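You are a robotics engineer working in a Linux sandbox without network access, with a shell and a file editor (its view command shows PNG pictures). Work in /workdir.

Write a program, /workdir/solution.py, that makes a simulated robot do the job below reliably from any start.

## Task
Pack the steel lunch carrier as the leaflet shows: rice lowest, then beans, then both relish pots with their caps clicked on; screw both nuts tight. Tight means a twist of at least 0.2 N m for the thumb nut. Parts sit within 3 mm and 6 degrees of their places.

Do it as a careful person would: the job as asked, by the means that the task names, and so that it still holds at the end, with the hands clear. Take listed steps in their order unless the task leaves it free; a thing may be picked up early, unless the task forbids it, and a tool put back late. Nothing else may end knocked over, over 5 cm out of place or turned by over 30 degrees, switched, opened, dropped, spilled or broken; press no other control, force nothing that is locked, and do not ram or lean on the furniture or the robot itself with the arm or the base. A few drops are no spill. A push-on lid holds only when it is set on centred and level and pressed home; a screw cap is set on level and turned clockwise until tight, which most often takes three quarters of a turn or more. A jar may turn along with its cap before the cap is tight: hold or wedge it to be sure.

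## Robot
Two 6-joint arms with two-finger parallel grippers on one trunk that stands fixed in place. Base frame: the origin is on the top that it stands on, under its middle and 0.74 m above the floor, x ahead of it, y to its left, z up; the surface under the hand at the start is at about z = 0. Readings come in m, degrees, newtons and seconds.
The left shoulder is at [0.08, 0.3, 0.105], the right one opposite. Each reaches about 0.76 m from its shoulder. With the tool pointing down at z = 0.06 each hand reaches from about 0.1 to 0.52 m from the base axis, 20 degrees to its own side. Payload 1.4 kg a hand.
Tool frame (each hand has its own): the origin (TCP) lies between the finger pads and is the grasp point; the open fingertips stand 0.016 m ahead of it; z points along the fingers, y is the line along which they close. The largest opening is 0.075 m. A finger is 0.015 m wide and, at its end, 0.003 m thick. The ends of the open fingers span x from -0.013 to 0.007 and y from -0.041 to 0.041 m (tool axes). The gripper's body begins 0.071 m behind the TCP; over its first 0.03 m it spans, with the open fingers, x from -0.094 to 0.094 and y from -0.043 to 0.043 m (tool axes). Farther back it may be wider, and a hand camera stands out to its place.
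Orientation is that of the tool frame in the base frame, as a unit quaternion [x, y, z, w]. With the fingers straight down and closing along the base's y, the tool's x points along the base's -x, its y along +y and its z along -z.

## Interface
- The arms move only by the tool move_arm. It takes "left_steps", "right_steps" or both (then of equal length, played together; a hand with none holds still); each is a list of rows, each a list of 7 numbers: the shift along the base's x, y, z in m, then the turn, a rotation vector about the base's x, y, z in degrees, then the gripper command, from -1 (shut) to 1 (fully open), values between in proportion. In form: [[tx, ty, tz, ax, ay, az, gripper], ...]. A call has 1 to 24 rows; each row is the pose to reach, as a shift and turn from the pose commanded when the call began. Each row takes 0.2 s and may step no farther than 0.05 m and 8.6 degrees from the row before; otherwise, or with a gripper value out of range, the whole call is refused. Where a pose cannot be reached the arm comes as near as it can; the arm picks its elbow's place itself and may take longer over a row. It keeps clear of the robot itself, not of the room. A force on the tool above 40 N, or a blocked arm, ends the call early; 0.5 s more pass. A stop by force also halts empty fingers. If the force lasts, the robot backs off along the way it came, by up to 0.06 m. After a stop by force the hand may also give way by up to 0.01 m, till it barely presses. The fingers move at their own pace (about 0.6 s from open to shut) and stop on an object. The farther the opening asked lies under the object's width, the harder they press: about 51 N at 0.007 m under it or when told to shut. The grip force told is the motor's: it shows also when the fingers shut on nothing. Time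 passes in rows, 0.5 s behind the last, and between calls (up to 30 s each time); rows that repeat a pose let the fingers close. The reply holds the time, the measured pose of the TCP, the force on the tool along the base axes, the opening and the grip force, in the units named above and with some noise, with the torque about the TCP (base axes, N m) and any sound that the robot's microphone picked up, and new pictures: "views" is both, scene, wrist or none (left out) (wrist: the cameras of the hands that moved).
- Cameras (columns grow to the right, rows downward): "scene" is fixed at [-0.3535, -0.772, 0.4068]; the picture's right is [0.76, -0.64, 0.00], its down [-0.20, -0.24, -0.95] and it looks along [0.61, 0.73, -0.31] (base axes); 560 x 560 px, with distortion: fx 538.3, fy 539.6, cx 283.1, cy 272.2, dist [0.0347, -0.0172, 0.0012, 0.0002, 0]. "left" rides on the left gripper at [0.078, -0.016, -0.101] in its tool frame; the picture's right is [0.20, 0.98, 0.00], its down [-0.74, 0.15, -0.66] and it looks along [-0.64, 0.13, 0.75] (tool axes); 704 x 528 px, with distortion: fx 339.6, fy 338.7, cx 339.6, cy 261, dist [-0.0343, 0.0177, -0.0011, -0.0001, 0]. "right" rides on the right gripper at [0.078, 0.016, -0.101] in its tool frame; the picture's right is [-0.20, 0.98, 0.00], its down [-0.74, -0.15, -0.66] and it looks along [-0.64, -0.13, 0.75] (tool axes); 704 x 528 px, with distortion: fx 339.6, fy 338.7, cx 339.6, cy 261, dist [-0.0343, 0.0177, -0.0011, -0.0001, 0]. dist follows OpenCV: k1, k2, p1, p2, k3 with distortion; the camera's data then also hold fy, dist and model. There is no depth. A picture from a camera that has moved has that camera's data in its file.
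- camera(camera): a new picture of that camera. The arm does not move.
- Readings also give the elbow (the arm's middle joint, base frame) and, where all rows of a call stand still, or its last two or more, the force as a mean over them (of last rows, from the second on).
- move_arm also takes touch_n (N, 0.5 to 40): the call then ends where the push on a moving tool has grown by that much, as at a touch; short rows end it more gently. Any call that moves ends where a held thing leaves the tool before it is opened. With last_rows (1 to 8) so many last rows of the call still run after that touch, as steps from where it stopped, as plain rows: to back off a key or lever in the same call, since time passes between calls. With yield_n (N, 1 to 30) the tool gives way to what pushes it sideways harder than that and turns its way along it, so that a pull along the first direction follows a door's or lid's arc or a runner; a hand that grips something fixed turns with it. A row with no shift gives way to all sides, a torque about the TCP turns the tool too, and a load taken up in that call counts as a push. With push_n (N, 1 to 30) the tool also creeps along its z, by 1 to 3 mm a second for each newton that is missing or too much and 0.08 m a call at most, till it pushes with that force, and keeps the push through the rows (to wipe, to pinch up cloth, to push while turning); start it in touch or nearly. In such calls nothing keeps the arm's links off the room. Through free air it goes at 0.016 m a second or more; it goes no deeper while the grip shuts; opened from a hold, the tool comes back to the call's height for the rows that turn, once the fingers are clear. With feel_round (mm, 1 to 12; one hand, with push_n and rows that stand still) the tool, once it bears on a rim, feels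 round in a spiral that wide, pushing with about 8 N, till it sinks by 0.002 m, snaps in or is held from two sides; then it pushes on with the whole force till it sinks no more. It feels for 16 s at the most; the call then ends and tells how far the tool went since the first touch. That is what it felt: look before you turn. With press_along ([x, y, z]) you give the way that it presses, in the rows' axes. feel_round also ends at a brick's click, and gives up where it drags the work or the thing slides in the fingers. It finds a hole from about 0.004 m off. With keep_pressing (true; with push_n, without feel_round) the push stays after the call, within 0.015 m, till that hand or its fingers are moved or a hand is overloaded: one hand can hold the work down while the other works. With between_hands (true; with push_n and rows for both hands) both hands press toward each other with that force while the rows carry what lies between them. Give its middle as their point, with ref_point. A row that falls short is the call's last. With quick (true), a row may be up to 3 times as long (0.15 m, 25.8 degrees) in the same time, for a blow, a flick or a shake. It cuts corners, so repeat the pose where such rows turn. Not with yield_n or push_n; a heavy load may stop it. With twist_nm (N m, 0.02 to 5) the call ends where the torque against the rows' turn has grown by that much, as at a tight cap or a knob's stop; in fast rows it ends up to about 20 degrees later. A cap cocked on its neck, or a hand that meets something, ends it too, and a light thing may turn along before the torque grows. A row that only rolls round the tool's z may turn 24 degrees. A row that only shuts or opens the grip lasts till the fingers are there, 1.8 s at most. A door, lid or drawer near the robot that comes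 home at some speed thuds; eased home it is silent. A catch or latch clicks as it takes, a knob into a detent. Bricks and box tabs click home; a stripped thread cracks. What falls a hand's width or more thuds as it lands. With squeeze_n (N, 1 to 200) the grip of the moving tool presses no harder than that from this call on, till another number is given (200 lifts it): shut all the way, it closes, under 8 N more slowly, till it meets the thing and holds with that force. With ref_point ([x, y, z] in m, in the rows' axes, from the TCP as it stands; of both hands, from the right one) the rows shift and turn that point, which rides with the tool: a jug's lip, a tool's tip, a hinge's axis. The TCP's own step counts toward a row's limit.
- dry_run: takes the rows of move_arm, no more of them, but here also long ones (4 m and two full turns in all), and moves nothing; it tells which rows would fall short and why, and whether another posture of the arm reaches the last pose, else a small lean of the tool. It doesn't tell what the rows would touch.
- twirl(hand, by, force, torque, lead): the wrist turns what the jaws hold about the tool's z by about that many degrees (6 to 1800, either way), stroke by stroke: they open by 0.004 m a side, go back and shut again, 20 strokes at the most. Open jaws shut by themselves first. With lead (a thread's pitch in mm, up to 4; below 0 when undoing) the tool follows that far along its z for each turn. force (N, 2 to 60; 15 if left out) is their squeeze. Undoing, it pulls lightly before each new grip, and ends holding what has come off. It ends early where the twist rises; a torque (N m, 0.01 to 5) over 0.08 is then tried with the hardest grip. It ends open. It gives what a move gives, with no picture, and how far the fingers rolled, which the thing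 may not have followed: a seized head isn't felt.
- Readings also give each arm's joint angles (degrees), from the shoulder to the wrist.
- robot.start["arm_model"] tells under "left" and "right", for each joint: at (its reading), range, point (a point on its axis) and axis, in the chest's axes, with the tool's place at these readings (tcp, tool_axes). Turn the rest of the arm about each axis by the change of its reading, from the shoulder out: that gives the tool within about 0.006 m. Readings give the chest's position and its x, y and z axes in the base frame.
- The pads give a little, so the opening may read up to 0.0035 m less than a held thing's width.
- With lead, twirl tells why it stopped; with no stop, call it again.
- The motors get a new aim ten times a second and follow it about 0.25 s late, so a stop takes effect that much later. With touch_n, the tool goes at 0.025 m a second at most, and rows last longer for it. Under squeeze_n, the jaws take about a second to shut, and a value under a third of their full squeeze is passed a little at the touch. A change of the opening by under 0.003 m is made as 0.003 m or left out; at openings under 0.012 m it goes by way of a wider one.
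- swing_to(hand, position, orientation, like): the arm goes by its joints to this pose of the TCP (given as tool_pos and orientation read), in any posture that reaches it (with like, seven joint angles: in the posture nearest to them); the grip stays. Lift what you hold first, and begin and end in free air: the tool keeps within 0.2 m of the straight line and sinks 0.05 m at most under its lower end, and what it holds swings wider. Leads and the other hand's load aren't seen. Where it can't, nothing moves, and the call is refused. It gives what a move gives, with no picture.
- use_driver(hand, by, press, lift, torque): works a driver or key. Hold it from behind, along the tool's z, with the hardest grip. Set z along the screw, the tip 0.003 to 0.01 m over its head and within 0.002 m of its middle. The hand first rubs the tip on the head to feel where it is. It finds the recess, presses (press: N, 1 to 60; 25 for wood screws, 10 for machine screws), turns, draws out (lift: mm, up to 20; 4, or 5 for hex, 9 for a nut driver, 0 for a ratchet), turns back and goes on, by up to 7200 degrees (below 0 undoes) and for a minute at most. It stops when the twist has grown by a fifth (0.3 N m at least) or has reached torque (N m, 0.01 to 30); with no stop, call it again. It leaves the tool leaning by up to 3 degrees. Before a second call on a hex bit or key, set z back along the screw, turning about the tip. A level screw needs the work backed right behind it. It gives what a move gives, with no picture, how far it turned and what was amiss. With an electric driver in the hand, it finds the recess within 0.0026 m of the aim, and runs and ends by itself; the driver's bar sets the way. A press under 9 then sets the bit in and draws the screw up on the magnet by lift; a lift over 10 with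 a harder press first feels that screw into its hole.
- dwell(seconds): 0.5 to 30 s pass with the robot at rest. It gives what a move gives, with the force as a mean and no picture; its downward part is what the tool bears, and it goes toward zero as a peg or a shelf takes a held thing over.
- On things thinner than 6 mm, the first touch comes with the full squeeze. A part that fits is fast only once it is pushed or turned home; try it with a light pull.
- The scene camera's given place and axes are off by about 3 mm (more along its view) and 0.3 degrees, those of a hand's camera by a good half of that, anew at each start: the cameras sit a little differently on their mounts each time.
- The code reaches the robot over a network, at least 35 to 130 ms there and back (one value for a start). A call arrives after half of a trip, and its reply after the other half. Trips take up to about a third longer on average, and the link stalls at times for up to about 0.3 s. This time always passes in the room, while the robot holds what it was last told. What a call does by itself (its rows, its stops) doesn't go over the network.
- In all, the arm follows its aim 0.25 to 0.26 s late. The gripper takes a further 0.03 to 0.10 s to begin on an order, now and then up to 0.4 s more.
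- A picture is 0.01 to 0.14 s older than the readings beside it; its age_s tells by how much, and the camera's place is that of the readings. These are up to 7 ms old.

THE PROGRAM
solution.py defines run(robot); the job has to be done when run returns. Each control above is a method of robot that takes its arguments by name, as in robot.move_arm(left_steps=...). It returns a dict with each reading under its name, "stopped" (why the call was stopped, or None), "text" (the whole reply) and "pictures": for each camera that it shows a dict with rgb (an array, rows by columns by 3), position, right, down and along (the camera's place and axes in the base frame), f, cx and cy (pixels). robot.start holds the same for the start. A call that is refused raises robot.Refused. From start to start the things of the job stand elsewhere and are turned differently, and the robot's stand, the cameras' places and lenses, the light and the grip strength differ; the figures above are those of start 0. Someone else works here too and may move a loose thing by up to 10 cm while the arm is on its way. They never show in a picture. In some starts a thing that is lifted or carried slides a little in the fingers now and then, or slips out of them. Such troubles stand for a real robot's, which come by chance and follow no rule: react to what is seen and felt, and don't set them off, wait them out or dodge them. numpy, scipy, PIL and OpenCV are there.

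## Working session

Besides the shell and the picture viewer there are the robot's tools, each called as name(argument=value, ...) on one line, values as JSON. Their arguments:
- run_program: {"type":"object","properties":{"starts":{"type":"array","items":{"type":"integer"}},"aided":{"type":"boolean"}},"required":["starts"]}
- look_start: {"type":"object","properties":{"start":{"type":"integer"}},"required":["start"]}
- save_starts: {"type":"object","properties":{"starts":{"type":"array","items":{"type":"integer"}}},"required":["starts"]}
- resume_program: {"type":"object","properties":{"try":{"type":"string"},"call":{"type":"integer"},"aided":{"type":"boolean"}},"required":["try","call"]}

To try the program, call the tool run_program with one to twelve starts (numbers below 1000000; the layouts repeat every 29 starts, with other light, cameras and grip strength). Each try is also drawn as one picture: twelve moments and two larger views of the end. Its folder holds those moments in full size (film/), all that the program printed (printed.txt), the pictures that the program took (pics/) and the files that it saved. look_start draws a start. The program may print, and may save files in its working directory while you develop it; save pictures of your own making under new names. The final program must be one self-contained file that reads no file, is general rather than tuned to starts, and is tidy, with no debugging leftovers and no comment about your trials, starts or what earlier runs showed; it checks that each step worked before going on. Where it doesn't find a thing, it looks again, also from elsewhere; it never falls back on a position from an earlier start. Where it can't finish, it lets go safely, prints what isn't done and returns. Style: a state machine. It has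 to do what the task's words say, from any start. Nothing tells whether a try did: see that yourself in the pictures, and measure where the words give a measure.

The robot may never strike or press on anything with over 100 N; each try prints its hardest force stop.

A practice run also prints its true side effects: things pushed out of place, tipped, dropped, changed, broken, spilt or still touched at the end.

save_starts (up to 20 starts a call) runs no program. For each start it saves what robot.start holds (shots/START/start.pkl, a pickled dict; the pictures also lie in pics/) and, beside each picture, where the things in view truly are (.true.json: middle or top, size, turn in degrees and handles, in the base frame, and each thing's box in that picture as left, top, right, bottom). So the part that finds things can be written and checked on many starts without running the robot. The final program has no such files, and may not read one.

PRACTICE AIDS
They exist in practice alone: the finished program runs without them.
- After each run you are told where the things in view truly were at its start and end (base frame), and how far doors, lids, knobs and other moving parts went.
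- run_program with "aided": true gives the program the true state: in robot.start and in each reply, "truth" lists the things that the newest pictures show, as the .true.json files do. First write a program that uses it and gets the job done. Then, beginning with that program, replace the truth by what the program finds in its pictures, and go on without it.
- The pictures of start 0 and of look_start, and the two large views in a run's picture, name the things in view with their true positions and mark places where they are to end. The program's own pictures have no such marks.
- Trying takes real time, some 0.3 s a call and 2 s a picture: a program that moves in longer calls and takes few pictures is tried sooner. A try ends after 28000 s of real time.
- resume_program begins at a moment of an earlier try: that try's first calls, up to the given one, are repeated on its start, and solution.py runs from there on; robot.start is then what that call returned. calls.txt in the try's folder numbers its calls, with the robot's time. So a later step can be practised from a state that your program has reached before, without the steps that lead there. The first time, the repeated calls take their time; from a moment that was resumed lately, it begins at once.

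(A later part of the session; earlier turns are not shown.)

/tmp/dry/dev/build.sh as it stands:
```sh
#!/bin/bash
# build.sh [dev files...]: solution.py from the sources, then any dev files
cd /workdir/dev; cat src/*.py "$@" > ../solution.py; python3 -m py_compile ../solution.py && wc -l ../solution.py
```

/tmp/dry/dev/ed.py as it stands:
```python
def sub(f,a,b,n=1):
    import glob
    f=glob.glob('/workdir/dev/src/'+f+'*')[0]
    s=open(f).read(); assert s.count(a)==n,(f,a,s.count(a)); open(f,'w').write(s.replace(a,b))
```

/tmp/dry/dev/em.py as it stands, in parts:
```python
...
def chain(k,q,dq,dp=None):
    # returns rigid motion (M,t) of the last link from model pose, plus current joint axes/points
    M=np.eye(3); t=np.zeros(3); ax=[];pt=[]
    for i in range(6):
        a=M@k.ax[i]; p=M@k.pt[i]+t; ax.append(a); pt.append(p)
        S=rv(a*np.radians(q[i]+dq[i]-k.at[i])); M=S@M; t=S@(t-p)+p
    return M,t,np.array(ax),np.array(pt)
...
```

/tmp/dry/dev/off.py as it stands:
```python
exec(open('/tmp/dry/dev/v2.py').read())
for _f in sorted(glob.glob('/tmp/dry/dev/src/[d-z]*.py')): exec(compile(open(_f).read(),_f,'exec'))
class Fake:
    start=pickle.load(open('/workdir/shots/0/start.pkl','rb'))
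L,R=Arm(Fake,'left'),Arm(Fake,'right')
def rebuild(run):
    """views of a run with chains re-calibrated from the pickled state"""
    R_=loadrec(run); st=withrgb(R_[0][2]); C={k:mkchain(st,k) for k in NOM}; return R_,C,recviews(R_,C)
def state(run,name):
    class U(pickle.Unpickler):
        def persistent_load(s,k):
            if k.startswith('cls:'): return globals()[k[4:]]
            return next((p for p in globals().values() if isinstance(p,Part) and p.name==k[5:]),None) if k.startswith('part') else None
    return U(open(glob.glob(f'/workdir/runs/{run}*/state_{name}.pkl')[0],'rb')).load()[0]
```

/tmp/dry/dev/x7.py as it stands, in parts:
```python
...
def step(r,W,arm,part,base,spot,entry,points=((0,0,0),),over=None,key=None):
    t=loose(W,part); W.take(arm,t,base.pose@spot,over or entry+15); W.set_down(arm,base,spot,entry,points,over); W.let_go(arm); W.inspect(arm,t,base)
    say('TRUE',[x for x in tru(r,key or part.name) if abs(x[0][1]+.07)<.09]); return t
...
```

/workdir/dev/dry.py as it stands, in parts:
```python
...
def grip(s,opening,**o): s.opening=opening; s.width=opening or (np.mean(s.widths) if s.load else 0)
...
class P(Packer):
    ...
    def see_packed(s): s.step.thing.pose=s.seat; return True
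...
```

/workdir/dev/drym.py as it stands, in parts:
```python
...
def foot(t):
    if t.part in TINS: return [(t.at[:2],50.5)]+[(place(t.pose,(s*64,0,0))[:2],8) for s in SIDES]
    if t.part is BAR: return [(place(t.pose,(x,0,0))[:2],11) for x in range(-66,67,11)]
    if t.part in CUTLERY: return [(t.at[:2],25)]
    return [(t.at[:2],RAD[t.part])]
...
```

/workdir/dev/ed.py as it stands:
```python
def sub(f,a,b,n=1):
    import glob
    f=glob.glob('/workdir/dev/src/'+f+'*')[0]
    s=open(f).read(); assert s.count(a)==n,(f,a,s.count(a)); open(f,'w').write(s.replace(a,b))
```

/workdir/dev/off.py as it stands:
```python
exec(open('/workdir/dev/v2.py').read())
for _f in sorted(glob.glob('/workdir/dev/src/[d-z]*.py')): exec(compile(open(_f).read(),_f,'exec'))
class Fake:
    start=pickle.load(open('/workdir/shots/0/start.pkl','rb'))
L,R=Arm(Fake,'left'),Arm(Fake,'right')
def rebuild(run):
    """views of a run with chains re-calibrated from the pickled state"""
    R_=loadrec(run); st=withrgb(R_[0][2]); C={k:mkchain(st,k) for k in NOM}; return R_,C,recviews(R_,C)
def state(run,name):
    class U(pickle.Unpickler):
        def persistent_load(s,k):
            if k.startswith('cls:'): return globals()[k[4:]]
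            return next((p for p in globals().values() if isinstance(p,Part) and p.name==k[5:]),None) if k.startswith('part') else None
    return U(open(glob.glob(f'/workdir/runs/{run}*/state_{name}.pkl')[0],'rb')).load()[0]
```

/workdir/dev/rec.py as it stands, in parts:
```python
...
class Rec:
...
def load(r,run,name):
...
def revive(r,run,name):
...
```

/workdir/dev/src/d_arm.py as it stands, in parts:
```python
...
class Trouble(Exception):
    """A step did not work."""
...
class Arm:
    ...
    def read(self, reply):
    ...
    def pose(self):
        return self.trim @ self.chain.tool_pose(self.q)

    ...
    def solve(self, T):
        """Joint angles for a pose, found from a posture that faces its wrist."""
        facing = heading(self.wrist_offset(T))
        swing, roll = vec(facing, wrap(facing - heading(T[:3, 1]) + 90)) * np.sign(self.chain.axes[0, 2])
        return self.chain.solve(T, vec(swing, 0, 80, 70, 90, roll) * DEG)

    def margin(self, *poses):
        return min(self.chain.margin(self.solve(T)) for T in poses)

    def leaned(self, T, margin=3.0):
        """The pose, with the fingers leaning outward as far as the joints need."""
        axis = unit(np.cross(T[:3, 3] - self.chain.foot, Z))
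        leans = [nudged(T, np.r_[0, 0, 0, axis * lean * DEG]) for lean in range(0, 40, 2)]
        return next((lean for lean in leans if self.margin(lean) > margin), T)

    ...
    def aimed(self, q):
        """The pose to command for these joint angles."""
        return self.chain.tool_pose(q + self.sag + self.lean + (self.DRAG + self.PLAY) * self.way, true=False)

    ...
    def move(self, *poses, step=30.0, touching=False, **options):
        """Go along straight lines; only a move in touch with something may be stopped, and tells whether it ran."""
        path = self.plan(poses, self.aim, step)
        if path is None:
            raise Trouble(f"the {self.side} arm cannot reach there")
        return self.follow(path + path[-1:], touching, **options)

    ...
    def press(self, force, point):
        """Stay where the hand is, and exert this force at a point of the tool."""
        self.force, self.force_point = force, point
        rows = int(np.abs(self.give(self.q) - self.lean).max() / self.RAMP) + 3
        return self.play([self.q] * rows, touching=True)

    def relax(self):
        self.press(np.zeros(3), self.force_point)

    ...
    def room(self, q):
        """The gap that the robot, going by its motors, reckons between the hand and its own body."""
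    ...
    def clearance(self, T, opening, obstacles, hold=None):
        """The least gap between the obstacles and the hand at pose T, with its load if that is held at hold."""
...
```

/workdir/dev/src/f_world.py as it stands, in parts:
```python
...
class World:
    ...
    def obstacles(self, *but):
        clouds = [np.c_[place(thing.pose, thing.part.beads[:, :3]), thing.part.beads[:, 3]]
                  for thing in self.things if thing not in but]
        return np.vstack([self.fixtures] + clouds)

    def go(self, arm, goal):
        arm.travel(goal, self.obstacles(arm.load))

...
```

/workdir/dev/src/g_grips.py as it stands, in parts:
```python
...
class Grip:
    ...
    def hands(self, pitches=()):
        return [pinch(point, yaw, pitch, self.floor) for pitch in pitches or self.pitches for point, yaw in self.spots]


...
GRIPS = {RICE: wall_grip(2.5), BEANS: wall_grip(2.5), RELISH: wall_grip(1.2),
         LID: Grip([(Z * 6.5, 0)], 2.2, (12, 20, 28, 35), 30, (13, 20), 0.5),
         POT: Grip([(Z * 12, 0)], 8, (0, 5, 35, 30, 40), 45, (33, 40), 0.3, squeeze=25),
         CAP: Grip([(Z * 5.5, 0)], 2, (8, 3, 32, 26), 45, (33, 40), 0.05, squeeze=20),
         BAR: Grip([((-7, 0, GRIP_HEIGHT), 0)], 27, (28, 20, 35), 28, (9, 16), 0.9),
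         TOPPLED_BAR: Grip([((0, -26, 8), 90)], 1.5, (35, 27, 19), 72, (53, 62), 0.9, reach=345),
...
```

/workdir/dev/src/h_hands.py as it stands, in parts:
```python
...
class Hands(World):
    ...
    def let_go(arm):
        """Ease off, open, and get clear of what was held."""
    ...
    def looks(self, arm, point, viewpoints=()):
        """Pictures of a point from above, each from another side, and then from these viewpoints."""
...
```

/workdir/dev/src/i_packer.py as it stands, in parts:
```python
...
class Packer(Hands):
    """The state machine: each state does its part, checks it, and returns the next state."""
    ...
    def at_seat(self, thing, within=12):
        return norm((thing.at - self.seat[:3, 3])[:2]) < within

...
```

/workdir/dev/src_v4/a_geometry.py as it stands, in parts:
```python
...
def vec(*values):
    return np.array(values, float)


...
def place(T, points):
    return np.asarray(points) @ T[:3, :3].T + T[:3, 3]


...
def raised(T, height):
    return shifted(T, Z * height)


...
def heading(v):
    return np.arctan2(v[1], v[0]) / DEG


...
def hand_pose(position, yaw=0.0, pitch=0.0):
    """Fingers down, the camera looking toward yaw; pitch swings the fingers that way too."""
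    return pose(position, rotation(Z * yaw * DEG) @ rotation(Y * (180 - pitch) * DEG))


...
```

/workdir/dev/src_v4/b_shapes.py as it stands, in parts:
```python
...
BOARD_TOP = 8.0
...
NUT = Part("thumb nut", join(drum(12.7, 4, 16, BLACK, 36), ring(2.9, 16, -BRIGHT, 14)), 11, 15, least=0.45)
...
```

```bash
cd /workdir/dev; cat > tw.py <<'E'
import re,glob,sys,pickle,numpy as np
np.set_printoptions(precision=2,suppress=True,linewidth=200)
for p in sys.argv[1:]:
  for d in sorted(glob.glob(f'/workdir/runs/{p}*')):
    try: log=open(d+'/log.txt').read()
    except: continue
    if 'tightening' not in log: continue
    R=[];f=open(d+'/rec.pkl','rb')
    try:
        while True: R.append(pickle.load(f))
    except EOFError: pass
    idle=[r[2]['right_torque'][2] for r in R if r[1].get('twist_nm')==0.2 and not r[2].get('stopped')]
    ff=[r[2]['right_finger_force'] for r in R if r[1].get('twist_nm',0)>0.3]
    out=f"{d[14:]} idle {np.median(idle) if idle else 0:.2f} F {np.median(ff) if ff else 0:.0f}"
    for name,body in re.findall(r'===== ((?:second )?tightening of the \w+)(.*?)(?======|\Z)',log,re.S):
        rows=re.findall(r'twist (\d+) \S+ (\w+) \[(.*?)\] (\S+)',body)
        if not rows: continue
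        t=np.array([float(r[3]) for r in rows]); k=np.array([int(r[0]) for r in rows]); m=np.array([[float(x) for x in r[2].split()] for r in rows])
        if 'second' in name: out+=f" | n{len(t)} {'S' if rows[-1][1]=='False' else ''}{t[-1]:.2f} lag{m[-1,5]:.1f}"
        else: out+=f" | n{len(t)} first {np.median(t[:15]):.2f} last5 {t[-5:].mean():.2f} {'S' if rows[-1][1]=='False' else ''}{t[-1]:.2f} lag{m[:,5].max():.1f}/{m[-1,5]:.1f} z{m[-1,2]:.1f}"
    print(out)
E
python3 tw.py 04 05 06 | cut -c1-200 | tail -48; awk '{t=$2; if(NR>1 && $1>=690 && $1<=745) printf "%.1f ", t-p; p=t}' ../runs/069_start147/calls.txt; echo; awk '{t=$2; if(NR>1 && $1>=690 && $1<=753) printf "%.1f ", t-p; p=t}' ../runs/067_start147/calls.txt
```

```text
041_start39 idle 0.04 F 60 | n135 first 0.05 last5 0.34 0.59 lag3.6/3.6 z-0.6 | n76 first 0.07 last5 0.18 S0.11 lag5.2/5.2 z0.3 | n1 0.39 lag2.1 | n1 S0.03 lag4.1
041_start41 idle 0.05 F 57 | n139 first 0.06 last5 0.36 0.59 lag4.0/4.0 z-0.5 | n79 first 0.10 last5 0.27 0.42 lag3.1/3.1 z-0.6 | n1 S-0.09 lag2.8 | n4 0.43 lag3.0
041_start49 idle 0.04 F 55 | n138 first 0.07 last5 0.31 0.41 lag3.1/3.1 z-1.1 | n76 first 0.09 last5 0.24 S0.12 lag7.2/7.2 z-0.2 | n1 S-0.03 lag3.4 | n1 S0.10 lag3.2
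041_start53 idle 0.04 F 58 | n133 first 0.03 last5 0.24 S0.13 lag5.6/5.6 z-0.4 | n76 first 0.08 last5 0.31 0.49 lag3.4/3.4 z-2.2 | n1 S0.05 lag3.2 | n1 S0.03 lag2.7
041_start54 idle 0.04 F 51 | n138 first 0.06 last5 0.34 0.52 lag3.4/3.4 z-2.1 | n79 first 0.09 last5 0.30 0.56 lag3.7/3.7 z-1.4 | n1 S0.03 lag3.2 | n1 S0.10 lag4.0
041_start55 idle 0.04 F 60 | n140 first 0.07 last5 0.33 0.53 lag3.2/3.2 z-1.6 | n78 first 0.09 last5 0.27 0.49 lag3.7/3.7 z-0.1 | n5 0.42 lag3.0 | n1 S-0.01 lag3.4
041_start56 idle 0.04 F 59 | n138 first 0.05 last5 0.34 0.49 lag3.4/3.4 z-1.9 | n77 first 0.08 last5 0.32 0.62 lag4.6/4.6 z-1.0 | n3 0.48 lag2.7 | n1 S0.00 lag3.6
044_start60 idle 0.04 F 54 | n146 first 0.02 last5 0.34 0.51 lag4.1/4.1 z-1.9 | n85 first 0.06 last5 0.24 0.46 lag3.0/3.0 z-1.5 | n2 0.49 lag3.1 | n1 S0.02 lag3.4
044_start62 idle 0.03 F 53 | n134 first 0.02 last5 0.37 0.62 lag3.8/3.8 z-0.7 | n77 first 0.10 last5 0.22 S0.14 lag5.6/5.6 z-0.2 | n1 S0.06 lag3.5 | n1 S0.06 lag3.0
044_start63 idle 0.05 F 53 | n139 first 0.07 last5 0.34 0.42 lag3.3/3.3 z-0.9 | n76 first 0.10 last5 0.25 0.46 lag2.9/2.9 z-1.7 | n4 0.53 lag3.5 | n1 0.42 lag2.5
044_start64 idle 0.05 F 58 | n135 first 0.03 last5 0.33 0.41 lag2.7/2.4 z-1.8 | n77 first 0.06 last5 0.28 0.52 lag3.4/3.4 z-1.8 | n1 0.45 lag2.5 | n1 S0.02 lag3.9
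044_start66 idle 0.04 F 55 | n90 first 0.05 last5 0.36 0.43 lag2.6/2.2 z-2.1 | n80 first 0.07 last5 0.35 0.43 lag2.9/2.9 z-1.3 | n5 0.41 lag3.0 | n6 0.39 lag2.8
044_start69 idle 0.05 F 58 | n134 first 0.06 last5 0.34 0.50 lag3.9/3.9 z-1.4 | n78 first 0.08 last5 0.30 0.53 lag4.0/4.0 z-1.1 | n4 0.56 lag4.1 | n5 0.44 lag3.5
044_start71 idle 0.05 F 55 | n135 first 0.06 last5 0.37 0.61 lag3.9/3.9 z-1.1 | n80 first 0.08 last5 0.22 S0.10 lag6.8/6.8 z0.5 | n1 S-0.03 lag3.0 | n1 S0.06 lag2.8
044_start72 idle 0.05 F 57 | n139 first 0.06 last5 0.26 S0.14 lag5.7/5.7 z-0.2 | n77 first 0.09 last5 0.26 0.52 lag3.3/3.3 z0.5 | n1 S-0.04 lag2.7 | n1 S0.04 lag3.5
044_start73 idle 0.03 F 54 | n135 first 0.04 last5 0.33 0.53 lag3.3/3.3 z-1.5 | n76 first 0.08 last5 0.25 0.44 lag1.9/1.9 z-1.5 | n1 S0.09 lag3.2 | n1 S0.03 lag4.1
044_start75 idle 0.05 F 57 | n136 first 0.05 last5 0.34 0.50 lag3.5/3.5 z-1.2 | n83 first 0.10 last5 0.29 0.58 lag3.9/3.9 z-1.9 | n1 0.47 lag2.5 | n1 S0.03 lag3.5
044_start76 idle 0.05 F 60 | n135 first 0.08 last5 0.31 0.44 lag3.0/3.0 z-1.2 | n78 first 0.10 last5 0.25 0.48 lag2.4/2.4 z-2.0 | n1 S0.01 lag3.2 | n1 S0.10 lag3.8
044_start77 idle 0.05 F 51 | n135 first 0.04 last5 0.34 0.57 lag3.5/3.5 z-1.4 | n76 first 0.10 last5 0.30 0.54 lag3.2/3.2 z-1.0 | n3 0.44 lag3.1 | n1 S0.07 lag3.4
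046_start104 idle 0.00 F 0
046_start112 idle 0.05 F 51 | n138 first 0.06 last5 0.33 0.46 lag3.0/3.0 z-1.0 | n79 first 0.11 last5 0.26 0.46 lag3.6/3.6 z-1.2 | n1 S0.05 lag3.3 | n1 S0.07 lag4.1
049_start114 idle 0.00 F 0
049_start115 idle 0.03 F 54 | n138 first 0.04 last5 0.39 0.57 lag3.9/3.9 z-1.6 | n90 first 0.06 last5 0.30 0.61 lag3.9/3.9 z-1.1 | n2 0.48 lag3.2 | n1 S0.03 lag3.6
049_start116 idle 0.04 F 51 | n142 first 0.04 last5 0.36 0.63 lag4.1/4.1 z-0.9 | n76 first 0.10 last5 0.23 0.42 lag2.7/2.7 z0.5 | n2 0.43 lag2.8 | n1 S0.08 lag4.2
049_start117 idle 0.04 F 58 | n137 first 0.03 last5 0.35 0.58 lag4.0/4.0 z-2.2 | n76 first 0.07 last5 0.24 0.44 lag2.3/2.3 z-1.9 | n1 S-0.02 lag3.1 | n1 S0.00 lag2.5
049_start118 idle 0.05 F 54 | n138 first 0.05 last5 0.30 0.50 lag3.5/3.5 z-0.6 | n75 first 0.09 last5 0.21 S0.06 lag4.8/4.8 z1.4 | n1 S0.08 lag3.5 | n2 0.51 lag3.3
049_start119 idle 0.05 F 51 | n133 first 0.05 last5 0.37 0.73 lag4.0/4.0 z-1.5 | n78 first 0.07 last5 0.25 0.42 lag3.1/3.1 z-0.9 | n1 S0.04 lag3.4 | n2 0.61 lag3.2
049_start120 idle 0.04 F 53 | n92 first 0.04 last5 0.35 0.43 lag3.1/3.1 z-1.2 | n71 first 0.10 last5 0.35 0.39 lag2.6/2.5 z-0.6 | n2 0.40 lag2.1 | n5 0.39 lag3.2
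049_start121 idle 0.03 F 0
049_start122 idle 0.00 F 0
049_start123 idle 0.04 F 57 | n91 first 0.04 last5 0.37 0.44 lag2.6/2.6 z-1.6 | n71 first 0.06 last5 0.31 0.44 lag2.5/2.5 z0.1 | n1 S-0.06 lag3.8 | n6 0.40 lag2.7
049_start124 idle 0.04 F 55 | n139 first 0.09 last5 0.37 0.59 lag4.1/4.1 z-2.1 | n76 first 0.10 last5 0.29 0.56 lag2.9/2.9 z-1.2 | n1 S0.12 lag3.2 | n1 S0.01 lag3.5
049_start125 idle 0.04 F 57 | n134 first 0.05 last5 0.33 0.49 lag3.0/3.0 z-1.4 | n76 first 0.08 last5 0.32 0.64 lag4.1/4.1 z-1.1 | n1 S0.07 lag2.8 | n1 S0.02 lag3.9
065_start126 idle 0.00 F 0
065_start127 idle 0.04 F 58 | n86 first 0.06 last5 0.37 0.44 lag2.9/2.9 z-0.7 | n73 first 0.09 last5 0.34 0.42 lag2.9/2.9 z-1.0 | n2 0.46 lag3.2 | n5 0.41 lag3.1
065_start128 idle 0.04 F 57 | n84 first 0.06 last5 0.27 0.40 lag2.5/2.5 z-0.3 | n77 first 0.06 last5 0.37 0.49 lag3.1/3.1 z-1.1 | n1 S-0.11 lag3.2 | n1 S-0.11 lag3.3
065_start129 idle 0.04 F 55 | n82 first 0.06 last5 0.18 S0.05 lag2.1/1.9 z-0.6 | n77 first 0.04 last5 0.34 0.41 lag2.9/2.9 z-2.2 | n1 S-0.05 lag3.3 | n2 0.41 lag2.4
065_start130 idle 0.03 F 57 | n85 first 0.07 last5 0.19 S0.00 lag2.4/1.6 z0.6 | n79 first 0.08 last5 0.34 0.41 lag3.0/3.0 z-1.6 | n1 S0.04 lag3.5 | n2 0.39 lag2.3
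065_start131 idle 0.04 F 54 | n88 first 0.07 last5 0.29 0.41 lag3.0/3.0 z-1.9 | n78 first 0.04 last5 0.33 0.40 lag2.8/2.8 z-0.4 | n4 0.39 lag2.6 | n4 0.51 lag2.9
065_start133 idle 0.05 F 57 | n101 first 0.06 last5 0.37 0.41 lag2.7/2.7 z-3.0 | n60 first 0.13 last5 0.24 0.40 lag1.8/1.8 z-1.7 | n1 S-0.03 lag3.6 | n11 0.49 lag2.8
065_start134 idle 0.04 F 60 | n89 first 0.03 last5 0.33 0.39 lag2.5/2.3 z-1.9 | n69 first 0.08 last5 0.30 0.48 lag2.2/2.2 z-1.8 | n1 S0.03 lag2.9 | n2 0.42 lag2.4
065_start135 idle 0.03 F 51 | n86 first 0.06 last5 0.28 0.40 lag2.1/2.1 z-0.9 | n72 first 0.08 last5 0.34 0.40 lag2.7/2.7 z-0.5 | n3 0.45 lag2.6 | n3 0.39 lag2.0
065_start136 idle 0.04 F 55 | n89 first 0.06 last5 0.32 0.39 lag2.6/2.6 z-1.0 | n73 first 0.09 last5 0.35 0.41 lag2.7/2.7 z-1.6 | n1 S-0.03 lag3.2 | n4 0.44 lag2.7
065_start137 idle 0.04 F 57 | n87 first 0.06 last5 0.37 0.41 lag3.1/3.1 z-1.3 | n81 first 0.07 last5 0.35 0.40 lag2.9/2.9 z-0.8 | n2 0.47 lag2.7 | n4 0.54 lag3.1
065_start138 idle 0.03 F 56 | n89 first 0.01 last5 0.32 0.40 lag2.3/2.3 z-3.1 | n75 first 0.09 last5 0.38 0.43 lag3.0/3.0 z-0.8 | n1 S0.01 lag3.5 | n1 S-0.05 lag2.8
068_start147 idle 0.05 F 54 | n88 first 0.06 last5 0.39 0.51 lag3.2/3.1 z-1.7 | n83 first 0.08 last5 0.37 0.46 lag3.0/2.9 z-1.8 | n3 0.45 lag3.5 | n6 0.42 lag2.6
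068_start148 idle 0.04 F 51 | n89 first 0.05 last5 0.36 0.44 lag2.8/2.7 z-2.1 | n77 first 0.08 last5 0.38 0.53 lag2.7/2.7 z-1.7 | n3 0.52 lag3.3 | n1 S-0.06 lag3.5
069_start147 idle 0.00 F 54 | n144 first 0.03 last5 0.48 0.70 lag5.4/5.4 z-6.0
1.4 1.5 1.4 1.4 1.4 1.4 1.8 1.4 1.4 1.8 1.4 1.8 1.5 1.8 1.8 1.8 2.2 1.4 1.0 5.7 0.8 1.2 1.4 2.2 1.8 1.8 1.8 1.9 1.8 1.8 1.8 1.8 1.9 1.8 1.8 1.8 1.4 1.4 1.4 1.9 1.8 1.8 1.8 1.8 1.8 1.8 1.8 1.9 1.8 1.8 1.4 1.4 1.4 1.5 1.4 1.2 
1.4 1.5 1.4 1.4 1.4 1.4 1.9 1.8 1.8 1.4 1.4 1.8 1.4 1.8 1.4 1.8 1.5 1.4 1.2 5.4 0.8 1.2 1.4 1.8 1.8 1.9 1.8 1.8 1.8 1.8 1.8 1.8 1.8 1.9 1.8 1.8 1.4 1.8 1.4 1.8 1.4 1.8 1.5 1.4 1.5 1.4 1.4 1.4 1.4 1.8 1.4 1.8 1.4 1.4 1.4 1.0 5.4 0.8 1.3 1.5 1.8 1.8 1.8 1.1 
```

```bash
cd /workdir/dev; cat > tw2.py <<'E'
import re,glob,sys,numpy as np
C=[];S=[]
for p in sys.argv[1:]:
  for d in sorted(glob.glob(f'/workdir/runs/{p}*')):
    try: log=open(d+'/log.txt').read()
    except: continue
    for name,body in re.findall(r'===== ((?:second )?tightening of the \w+)(.*?)(?======|\Z)',log,re.S):
        rows=re.findall(r'twist (\d+) \S+ (\w+) \[(.*?)\] (\S+)',body)
        if not rows: continue
        t=np.array([float(r[3]) for r in rows])-0.045; k=np.array([int(r[0]) for r in rows]); m=np.array([[float(x) for x in r[2].split()] for r in rows])
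        sink=max(m[k==j,2][0]-m[k==j,2].min() for j in set(k))
        i=np.flatnonzero(np.cumsum(t>0.25)>=8)
        C.append([(t>x).sum() for x in (0.2,0.22,0.25)]); S.append(sink)
        if len(i) and i[0]<len(t)-1: print(d[14:],name,'would stop',len(t)-1-i[0],'early; mean3',t[i[0]-2:i[0]+1].mean().round(2),'lag',m[i[0],5])
C=np.array(C); print(np.percentile(C,[50,75,90,97,100],axis=0)); print(np.sort(S)[-10:])
E
python3 tw2.py 065 068 069
```

```text
065_start128 tightening of the left would stop 1 early; mean3 0.33 lag 2.85
065_start133 tightening of the right would stop 4 early; mean3 0.3 lag 2.22
065_start137 tightening of the right would stop 1 early; mean3 0.32 lag 2.88
065_start137 tightening of the left would stop 1 early; mean3 0.3 lag 2.73
068_start147 tightening of the right would stop 1 early; mean3 0.32 lag 2.99
069_start147 tightening of the right would stop 42 early; mean3 0.38 lag 3.73
[[ 3.    3.    2.  ]
 [ 9.    7.    5.  ]
 [11.    9.8   8.8 ]
 [15.2  14.2  10.32]
 [38.   35.   28.  ]]
[0.9  0.93 1.   1.08 1.17 1.18 1.21 1.22 2.37 4.09]
```

```bash
cd /workdir/dev; python3 - <<'E'
from ed import sub
sub('i_',"""    NUT_GAP, NUDGE, HOLD_DOWN, TIGHT = 1.0, 4.0, 10.0, 0.35
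""","""    NUT_GAP, NUDGE, HOLD_DOWN, FIRM, TIGHT = 1.0, 4.0, 10.0, 0.25, 0.35
""")
sub('i_',"""        if state == self.seek:
            return self.look_round
        if state == self.seek_carrier and not isinstance(trouble, Lost):
            return self.carry if self.arm.load else self.start_over
        if self.step is None:
            return self.survey_all
        mends = {Lost: self.seek, Strayed: self.seek_stray, CarrierLost: self.seek_carrier, Stuck: self.back_off}
        if type(trouble) in mends:
            return mends[type(trouble)]
        if state in (self.pick, self.grasp_nut) and not self.arm.load:
            self.failed.append(self.step.thing.pose @ self.hand)
        if state in (self.carry, self.put_aside, self.stand_up):
            self.failed.append(self.origin @ self.hand)
        return self.start_over
""","""        if state == self.seek:
            return self.look_round
        if state == self.seek_carrier and not isinstance(trouble, Lost):
            return self.carry if self.arm.load else self.start_over
        if self.step is None:
            return self.survey_all
        mends = {Lost: self.leave_nut if self.step.tightens else self.seek,
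                 Strayed: self.seek_stray, CarrierLost: self.seek_carrier, Stuck: self.back_off}
        if type(trouble) in mends:
            return mends[type(trouble)]
        if state in (self.pick, self.grasp_nut) and not self.arm.load:
            self.failed.append(self.step.thing.pose @ self.hand)
        if state in (self.carry, self.put_aside, self.stand_up):
            self.failed.append(self.origin @ self.hand)
        return self.leave_nut if self.step.tightens else self.start_over
""")
sub('i_','''        """Turn the nut by small steps until it bears the twist beyond the arm's own friction.

        A push on it keeps the carrier from turning along.
        """
        arm, (first, last) = self.arm, self.arc
''','''        """Turn the nut by small steps until it bears the full twist once, or a firm one often, beyond the arm's own friction.

        Much more would make the fingers ride over its lobes. A push on it keeps the carrier from turning along.
        """
        arm, (first, last), firm_steps = self.arm, self.arc, 0
''')
sub('i_',"0.04, 0.2)\n","0.04, 0.08)\n")
sub('i_',"""            arm.press(-Z * self.HOLD_DOWN, place(arm.hold, Z * 8))
            for yaw,""","""            arm.press(-Z * self.HOLD_DOWN, place(arm.hold, Z * 8))
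            height = self.standoff
            for yaw,""")
sub('i_',"""                if not ran or arm.twist - friction > self.TIGHT:
                    return self.release
""","""                firm_steps += arm.twist - friction > self.FIRM
                if not ran or arm.twist - friction > self.TIGHT or firm_steps == 8:
                    return self.release
                if self.standoff < height - 3:
                    raise Trouble("the fingers slide down the nut")
""")
sub('i_','''        arm, thing = self.arm, self.step.thing
        thing.outline = thing.part.outline
        if arm.load:
            thing.pose, arm.load, arm.force = arm.pose @ arm.hold, None, np.zeros(3)
            arm.grip(GRIPS[thing.part].opening)
            arm.move(arm.leaned(raised(arm.pose, 25), 1), step=10)
        side = np.sign(arm.chain.foot[1])
        viewpoints = (self.goal(self.step.over + 15), hand_pose(self.frame.at + vec(0, side * 140, 205), -side * 75, 10))
        for viewpoint in viewpoints if self.at_seat(thing, 60) else ():
            self.go(arm, arm.leaned(viewpoint))
            if self.see_packed():
                return self.inspect
        return self.look_round
''','''        arm, thing = self.arm, self.step.thing
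        thing.outline = thing.part.outline
        if arm.load:
            self.let_go(arm)
        side = np.sign(arm.chain.foot[1])
        viewpoints = (self.goal(self.step.over + 15), hand_pose(self.frame.at + vec(0, side * 140, 205), -side * 75, 10))
        for viewpoint in viewpoints if self.at_seat(thing, 60) else ():
            if self.gets_to(arm, arm.leaned(viewpoint)) and self.see_packed():
                return self.inspect
        return self.look_round

    def leave_nut(self):
        """Let go of a nut that is down on the bar but not known to be tight, to grip it anew."""
        if self.arm.load:
            self.let_go(self.arm)
        self.step.thing.pose = self.seat
        return self.start_over
''')
sub('h_','''        thing = arm.load
        arm.relax()
        thing.pose, thing.outline = arm.pose @ arm.hold, thing.part.outline
        arm.grip(GRIPS[thing.part].opening)
        arm.load = None
''','''        thing, arm.load = arm.load, None
        arm.relax()
        thing.pose, thing.outline = arm.pose @ arm.hold, thing.part.outline
        arm.grip(GRIPS[thing.part].opening)
''')
sub('h_','''    def looks(self, arm, point, viewpoints=()):
        """Pictures of a point from above, each from another side, and then from these viewpoints."""
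        goals = []
        for turn in np.roll((0, 35, -35), -self.searches):
            poses = [hand_pose((*point[:2], BOARD_TOP), heading(point - arm.chain.foot) + turn, pitch) @ pose(-Z * 145)
                     for pitch in (0, 8, 16, 24, -8, 32, -16)]
            goals += [T for T in poses if arm.margin(T) > 2 and arm.room(arm.solve(T)) > 9][:1]
        for goal in goals + [arm.leaned(hand_pose(*viewpoint)) for viewpoint in viewpoints]:
            try:
                self.go(arm, goal)
            except Trouble:
                continue
            yield self.look(arm)
''','''    def looks(self, arm, thing, point, viewpoints=()):
        """Pictures of a point where a thing may lie, from above and each from another side, and then from these viewpoints."""
        def free(T):
            return arm.clearance(T, arm.opening, self.obstacles(thing)) > 8

        goals = []
        for turn in np.roll((0, 35, -35), -self.searches):
            poses = [hand_pose((*point[:2], BOARD_TOP), heading(point - arm.chain.foot) + turn, pitch) @ pose(-Z * distance)
                     for distance in (145, 215) for pitch in (0, 8, 16, 24, -8, 32, -16)]
            goals += [T for T in poses if arm.margin(T) > 2 and arm.room(arm.solve(T)) > 9 and free(T)][:1]
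        for goal in goals + [arm.leaned(hand_pose(*viewpoint)) for viewpoint in viewpoints]:
            if free(goal) and self.gets_to(arm, goal):
                yield self.look(arm)
''')
sub('h_',"self.looks(arm, thing.at, self.VIEWPOINTS[arm.side])","self.looks(arm, thing, thing.at, self.VIEWPOINTS[arm.side])")
sub('h_',"next(self.looks(arm, guess.at), view)","next(self.looks(arm, thing, guess.at), view)")
sub('f_','''    def look(self, arm):
''','''    def gets_to(self, arm, goal):
        """Take an empty hand to a pose, if there is a way; tells whether it got there."""
        try:
            self.go(arm, goal)
        except Trouble:
            return False
        return True

    def look(self, arm):
''')
E
grep -n "looks(\|let_go" src/*.py; cat dry.py | head -60; awk 'length>132' src/*.py | grep -v '#D$'
```

```text
src/h_hands.py:145:    def let_go(arm):
src/h_hands.py:161:        self.let_go(arm)
src/h_hands.py:186:    def looks(self, arm, thing, point, viewpoints=()):
src/h_hands.py:213:        for number, view in enumerate(self.looks(arm, thing, thing.at, self.VIEWPOINTS[arm.side])):
src/h_hands.py:218:            found = self.best_seen(next(self.looks(arm, thing, guess.at), view), thing, upright((*guess.at[:2], BOARD_TOP)), 18)
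src/i_packer.py:362:        self.let_go(self.arm)
src/i_packer.py:481:            self.let_go(arm)
src/i_packer.py:492:            self.let_go(self.arm)
src/i_packer.py:516:                self.let_go(self.arm)
# kinematics-only run of the state machine on saved layouts
exec(open('/workdir/dev/off.py').read())
LOG=[]
def say(*a): LOG.append(a); VERB and print(*a)
VERB=os.environ.get('V'); drawn=checkpoint=lambda *a:None; force=chance=truth=lambda *a:''
NAMES={'rice tin':RICE,'bean tin':BEANS,'relish tin':RELISH,'dished tin lid':LID,'relish pot':POT,'relish pot cap':CAP,'thumb nut':NUT,'carrying bar':BAR,'red lunch spoon':SPOON,'blue lunch fork':FORK}
class FR:
    n=0
    class Refused(Exception): pass
def play(s,path,touching=False,**o):
    for q in path:
        if s.room(q)<-3: say('BODY',s.room(q)); s.reply={'stopped':None}; return False
        s.q=s.aim=q
    s.robot.n+=1; s.robot.rows+=len(path); s.twist=.5 if o.get('twist_nm',0)>.3 else 0; s.heard+='snap'; return True
def grip(s,opening,**o): s.opening=opening; s.width=opening or (np.mean(s.widths) if s.load else 0)
Arm.play=play; Arm.grip=grip; Arm.allows=lambda s,T,k:s.room(s.solve(T))>k-3
by_its_ears=lambda v,T:(T,1); find_mount=lambda v:None; View=lambda *a:None; fit_alone=lambda *a:1
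class P(Packer):
    def close_look(s,arm): arm.load and setattr(arm.load,'pose',arm.pose@arm.hold)
    def see_loose(s,*a): pass
    def see_carrier(s,arm,b): s.close_look(arm)
    def see_packed(s): s.step.thing.pose=s.seat; return True
    def find_carrier(s,arm): pass
def layout(n):
    T=[]
    for f in sorted(glob.glob(f'/workdir/shots/{n}/**/*.true.json',recursive=True)):
        d=json.load(open(f))
        for t in (d if isinstance(d,list) else d.get('things',d.get('truth'))):
            if not any(u['name']==t['name'] and norm(vec(*u['centre'])-t['centre'])<.005 for u in T): T.append(t)
    return T
def world(n,st,rng):
    r=FR(); r.start=st; r.rows=0; W=P(r); dx=-rng.uniform(-3,14)*X
    for a in (W.left,W.right): a.chain.calibration[3:6]=rng.uniform(-1,1,3)*vec(7,2.5,3)*DEG
    T=layout(n)
    for t in T:
        c=vec(*t['centre'])*1000+dx
        if t['name'] in NAMES: W.things.append(Thing(NAMES[t['name']],upright((*c[:2],8),t['yaw'])))
        if 'frame' in t['name']: W.frame=Thing(FRAME,upright((*c[:2],0),t['yaw'])@pose((0,-14.1,0)))
    # complete the tray from its pattern
    bar=next(t for t in W.things if t.part is BAR)
    for part,xs in ((POT,((-45,-130),(23,-130))),(CAP,((-45,-62),(23,-62))),(NUT,((130,-130),(130,-62)))):
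        for x,y in xs:
            B=upright(bar.at,wrap(yaw_of(bar.pose)+90,180)-90)@pose((x,y,0))
            if not any(t.part is part and norm(t.at-B[:3,3])<15 for t in W.things): W.things.append(Thing(part,B))
    for a in (W.left,W.right): W.floors[a]=cv2.convexHull(np.vstack([place(t.pose,t.part.beads[:,:3])[:,:2] for t in W.things if t.at[1]*a.chain.foot[1]>0]).astype(np.float32))
    a,b=(t.at for t in W.things if t.part in CUTLERY); W.fixtures=np.c_[place(upright((a+b)/2,heading(a-b)),BLOCK_EDGES),np.ones(len(BLOCK_EDGES))]
    assert len(W.things)==15,(n,[t.part.name for t in W.things])
    W.things.append(W.frame); W.packed.append(W.frame); W.rest(W.left); W.go(W.right,W.right.leaned(hand_pose(*W.FRAME_VIEWS['right'][1]))); return W
if 'LIB' not in globals():
    import io,contextlib
    S=dict(shots()); seed=int(os.environ.get('SEED',0))
    for n in map(int,sys.argv[1:]):
        if n not in S: continue
        LOG.clear(); t0=time.time(); W=world(n,S[n],np.random.default_rng(n+100*seed)); out=io.StringIO(); W.steps=W.steps[:int(os.environ.get("STEPS",99))]
        with contextlib.redirect_stdout(sys.stdout if VERB else out): W.run(W.next_step)
        g=[(round(float(a[2]),1),a[1]) for a in LOG if a[0]=='  grasp' and a[2]<4]; c=[round(float(a[1]),1) for a in LOG if a[0]=='  carry' and a[1]<3 and a[1]!=0]
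        from collections import Counter
        print(n,W.frame.at[:2].round(),round(yaw_of(W.frame.pose)),'%ds'%(time.time()-t0),'narrow',[int(a[1][0]) for a in LOG if a[0]=='  narrow'],'aside',sum(a[0]=='  spot' for a in LOG),'arc',[a[1][0]-a[1][1] for a in LOG if a[0]=='  run down'],g,c,{k[:70]:v for k,v in Counter(out.getvalue().split('\n')).items() if k and 'is packed' not in k},flush=True)
```

```bash
cd /workdir/dev; python3 - <<'E'
from ed import sub
sub('i_',"        if state in (self.pick, self.grasp_nut) and not self.arm.load:\n","        if state == self.pick and not self.arm.load:\n")
sub('i_',"GRIPS[NUT].hands()[len(self.failed) % len(GRIPS[NUT].pitches)]","GRIPS[NUT].hands()[self.troubles % len(GRIPS[NUT].pitches)]")
E
cat > x16.py <<'E'
def run(robot):
    r=Rec(robot); W=revive(r,'068_start147','s13')
    for a in (W.left,W.right):
        a.read(robot.start); a.q=a.aim=a.motors; a.command=a.aimed(a.q)
    W.steps=W.steps[:17]
    Packer.TIGHT=2; Packer.FIRM=2
    old=Packer.leave_nut
    def leave_nut(W):
        Packer.FIRM=0.25
        return old(W)
    Packer.leave_nut=leave_nut
    Packer.finish=lambda W: None
    W.run(W.next_step)
E
./build.sh rec.py x16.py; python3 dry.py 9 2>&1 | tail -3
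```

```text
2200 ../solution.py
9 [234. -83.] -91 49s narrow [6] aside 1 arc [125, 125] [] [] {}
```

resume_program(try="067_start147", call=594, aided=true)

```text
start 147: the program ran to its end; ended at 1733 s after 382 calls; force stops 0; side effects: none; picture: runs/070_start147/film.png
truly, at the start (base frame, m): lunch carrier frame middle [0.215, -0.077, 0.084], turned -98.0 degrees; rice tin middle [0.205, 0.314, 0.031], turned 0.0 degrees; dished tin lid middle [0.363, 0.444, 0.015], turned 180.0 degrees; bean tin middle [0.205, 0.184, 0.031], turned 0.0 degrees; dished tin lid middle [0.363, 0.314, 0.015], turned 180.0 degrees; relish tin middle [0.205, 0.444, 0.031], turned 0.0 degrees; dished tin lid middle [0.363, 0.184, 0.015], turned 180.0 degrees; relish pot middle [0.16, -0.221, 0.02], turned 180.0 degrees; relish pot middle [0.16, -0.289, 0.02], turned 180.0 degrees; carrying bar middle [0.29, -0.266, 0.032], turned -90.0 degrees; red lunch spoon middle [0.32, -0.356, 0.078], turned -90.0 degrees; blue lunch fork middle [0.32, -0.406, 0.077], turned -90.0 degrees; relish pot cap middle [0.228, -0.221, 0.013], turned 180.0 degrees; thumb nut middle [0.16, -0.396, 0.016], turned 180.0 degrees; relish pot cap middle [0.228, -0.289, 0.013], turned 180.0 degrees; thumb nut middle [0.228, -0.396, 0.016], turned 180.0 degrees
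truly, at the end (base frame, m): lunch carrier frame middle [0.222, -0.092, 0.084], turned -118.0 degrees; rice tin middle [0.209, -0.086, 0.029], turned -119.0 degrees; dished tin lid middle [0.21, -0.085, 0.143], turned 67.0 degrees; bean tin middle [0.209, -0.086, 0.077], turned -119.0 degrees; dished tin lid middle [0.209, -0.086, 0.095], turned 115.0 degrees; relish tin middle [0.209, -0.086, 0.125], turned -118.0 degrees; dished tin lid middle [0.209, -0.086, 0.047], turned 158.0 degrees; carrying bar middle [0.209, -0.087, 0.173], turned -118.0 degrees; red lunch spoon middle [0.32, -0.359, 0.078], turned -90.0 degrees; blue lunch fork middle [0.32, -0.409, 0.077], turned -90.0 degrees; thumb nut middle [0.179, -0.142, 0.164], turned -47.0 degrees; thumb nut middle [0.239, -0.029, 0.164], turned -23.0 degrees; large green board middle [0.275, 0.314, 0.004], turned -90.0 degrees; lunch carrier leaflet middle [0.535, -0.076, 0.133], turned -90.0 degrees; green checked napkin middle [0.552, 0.398, 0.02], its own corners [[0.562, 0.414, 0.001], [0.458, 0.465, 0.001], [0.479, 0.312, 0.001], [0.632, 0.33, 0.011]], 27% lying open; small green board middle [0.245, -0.314, 0.019], turned -90.0 degrees
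tightening of the right thumb nut: the fingers slide down the nut
tightening of the right thumb nut: the fingers slide down the nut
tightening of the right thumb nut: the fingers slide down the nut
tightening of the right thumb nut: the carrier is not where it was
tightening of the right thumb nut: the fingers slide down the nut
```

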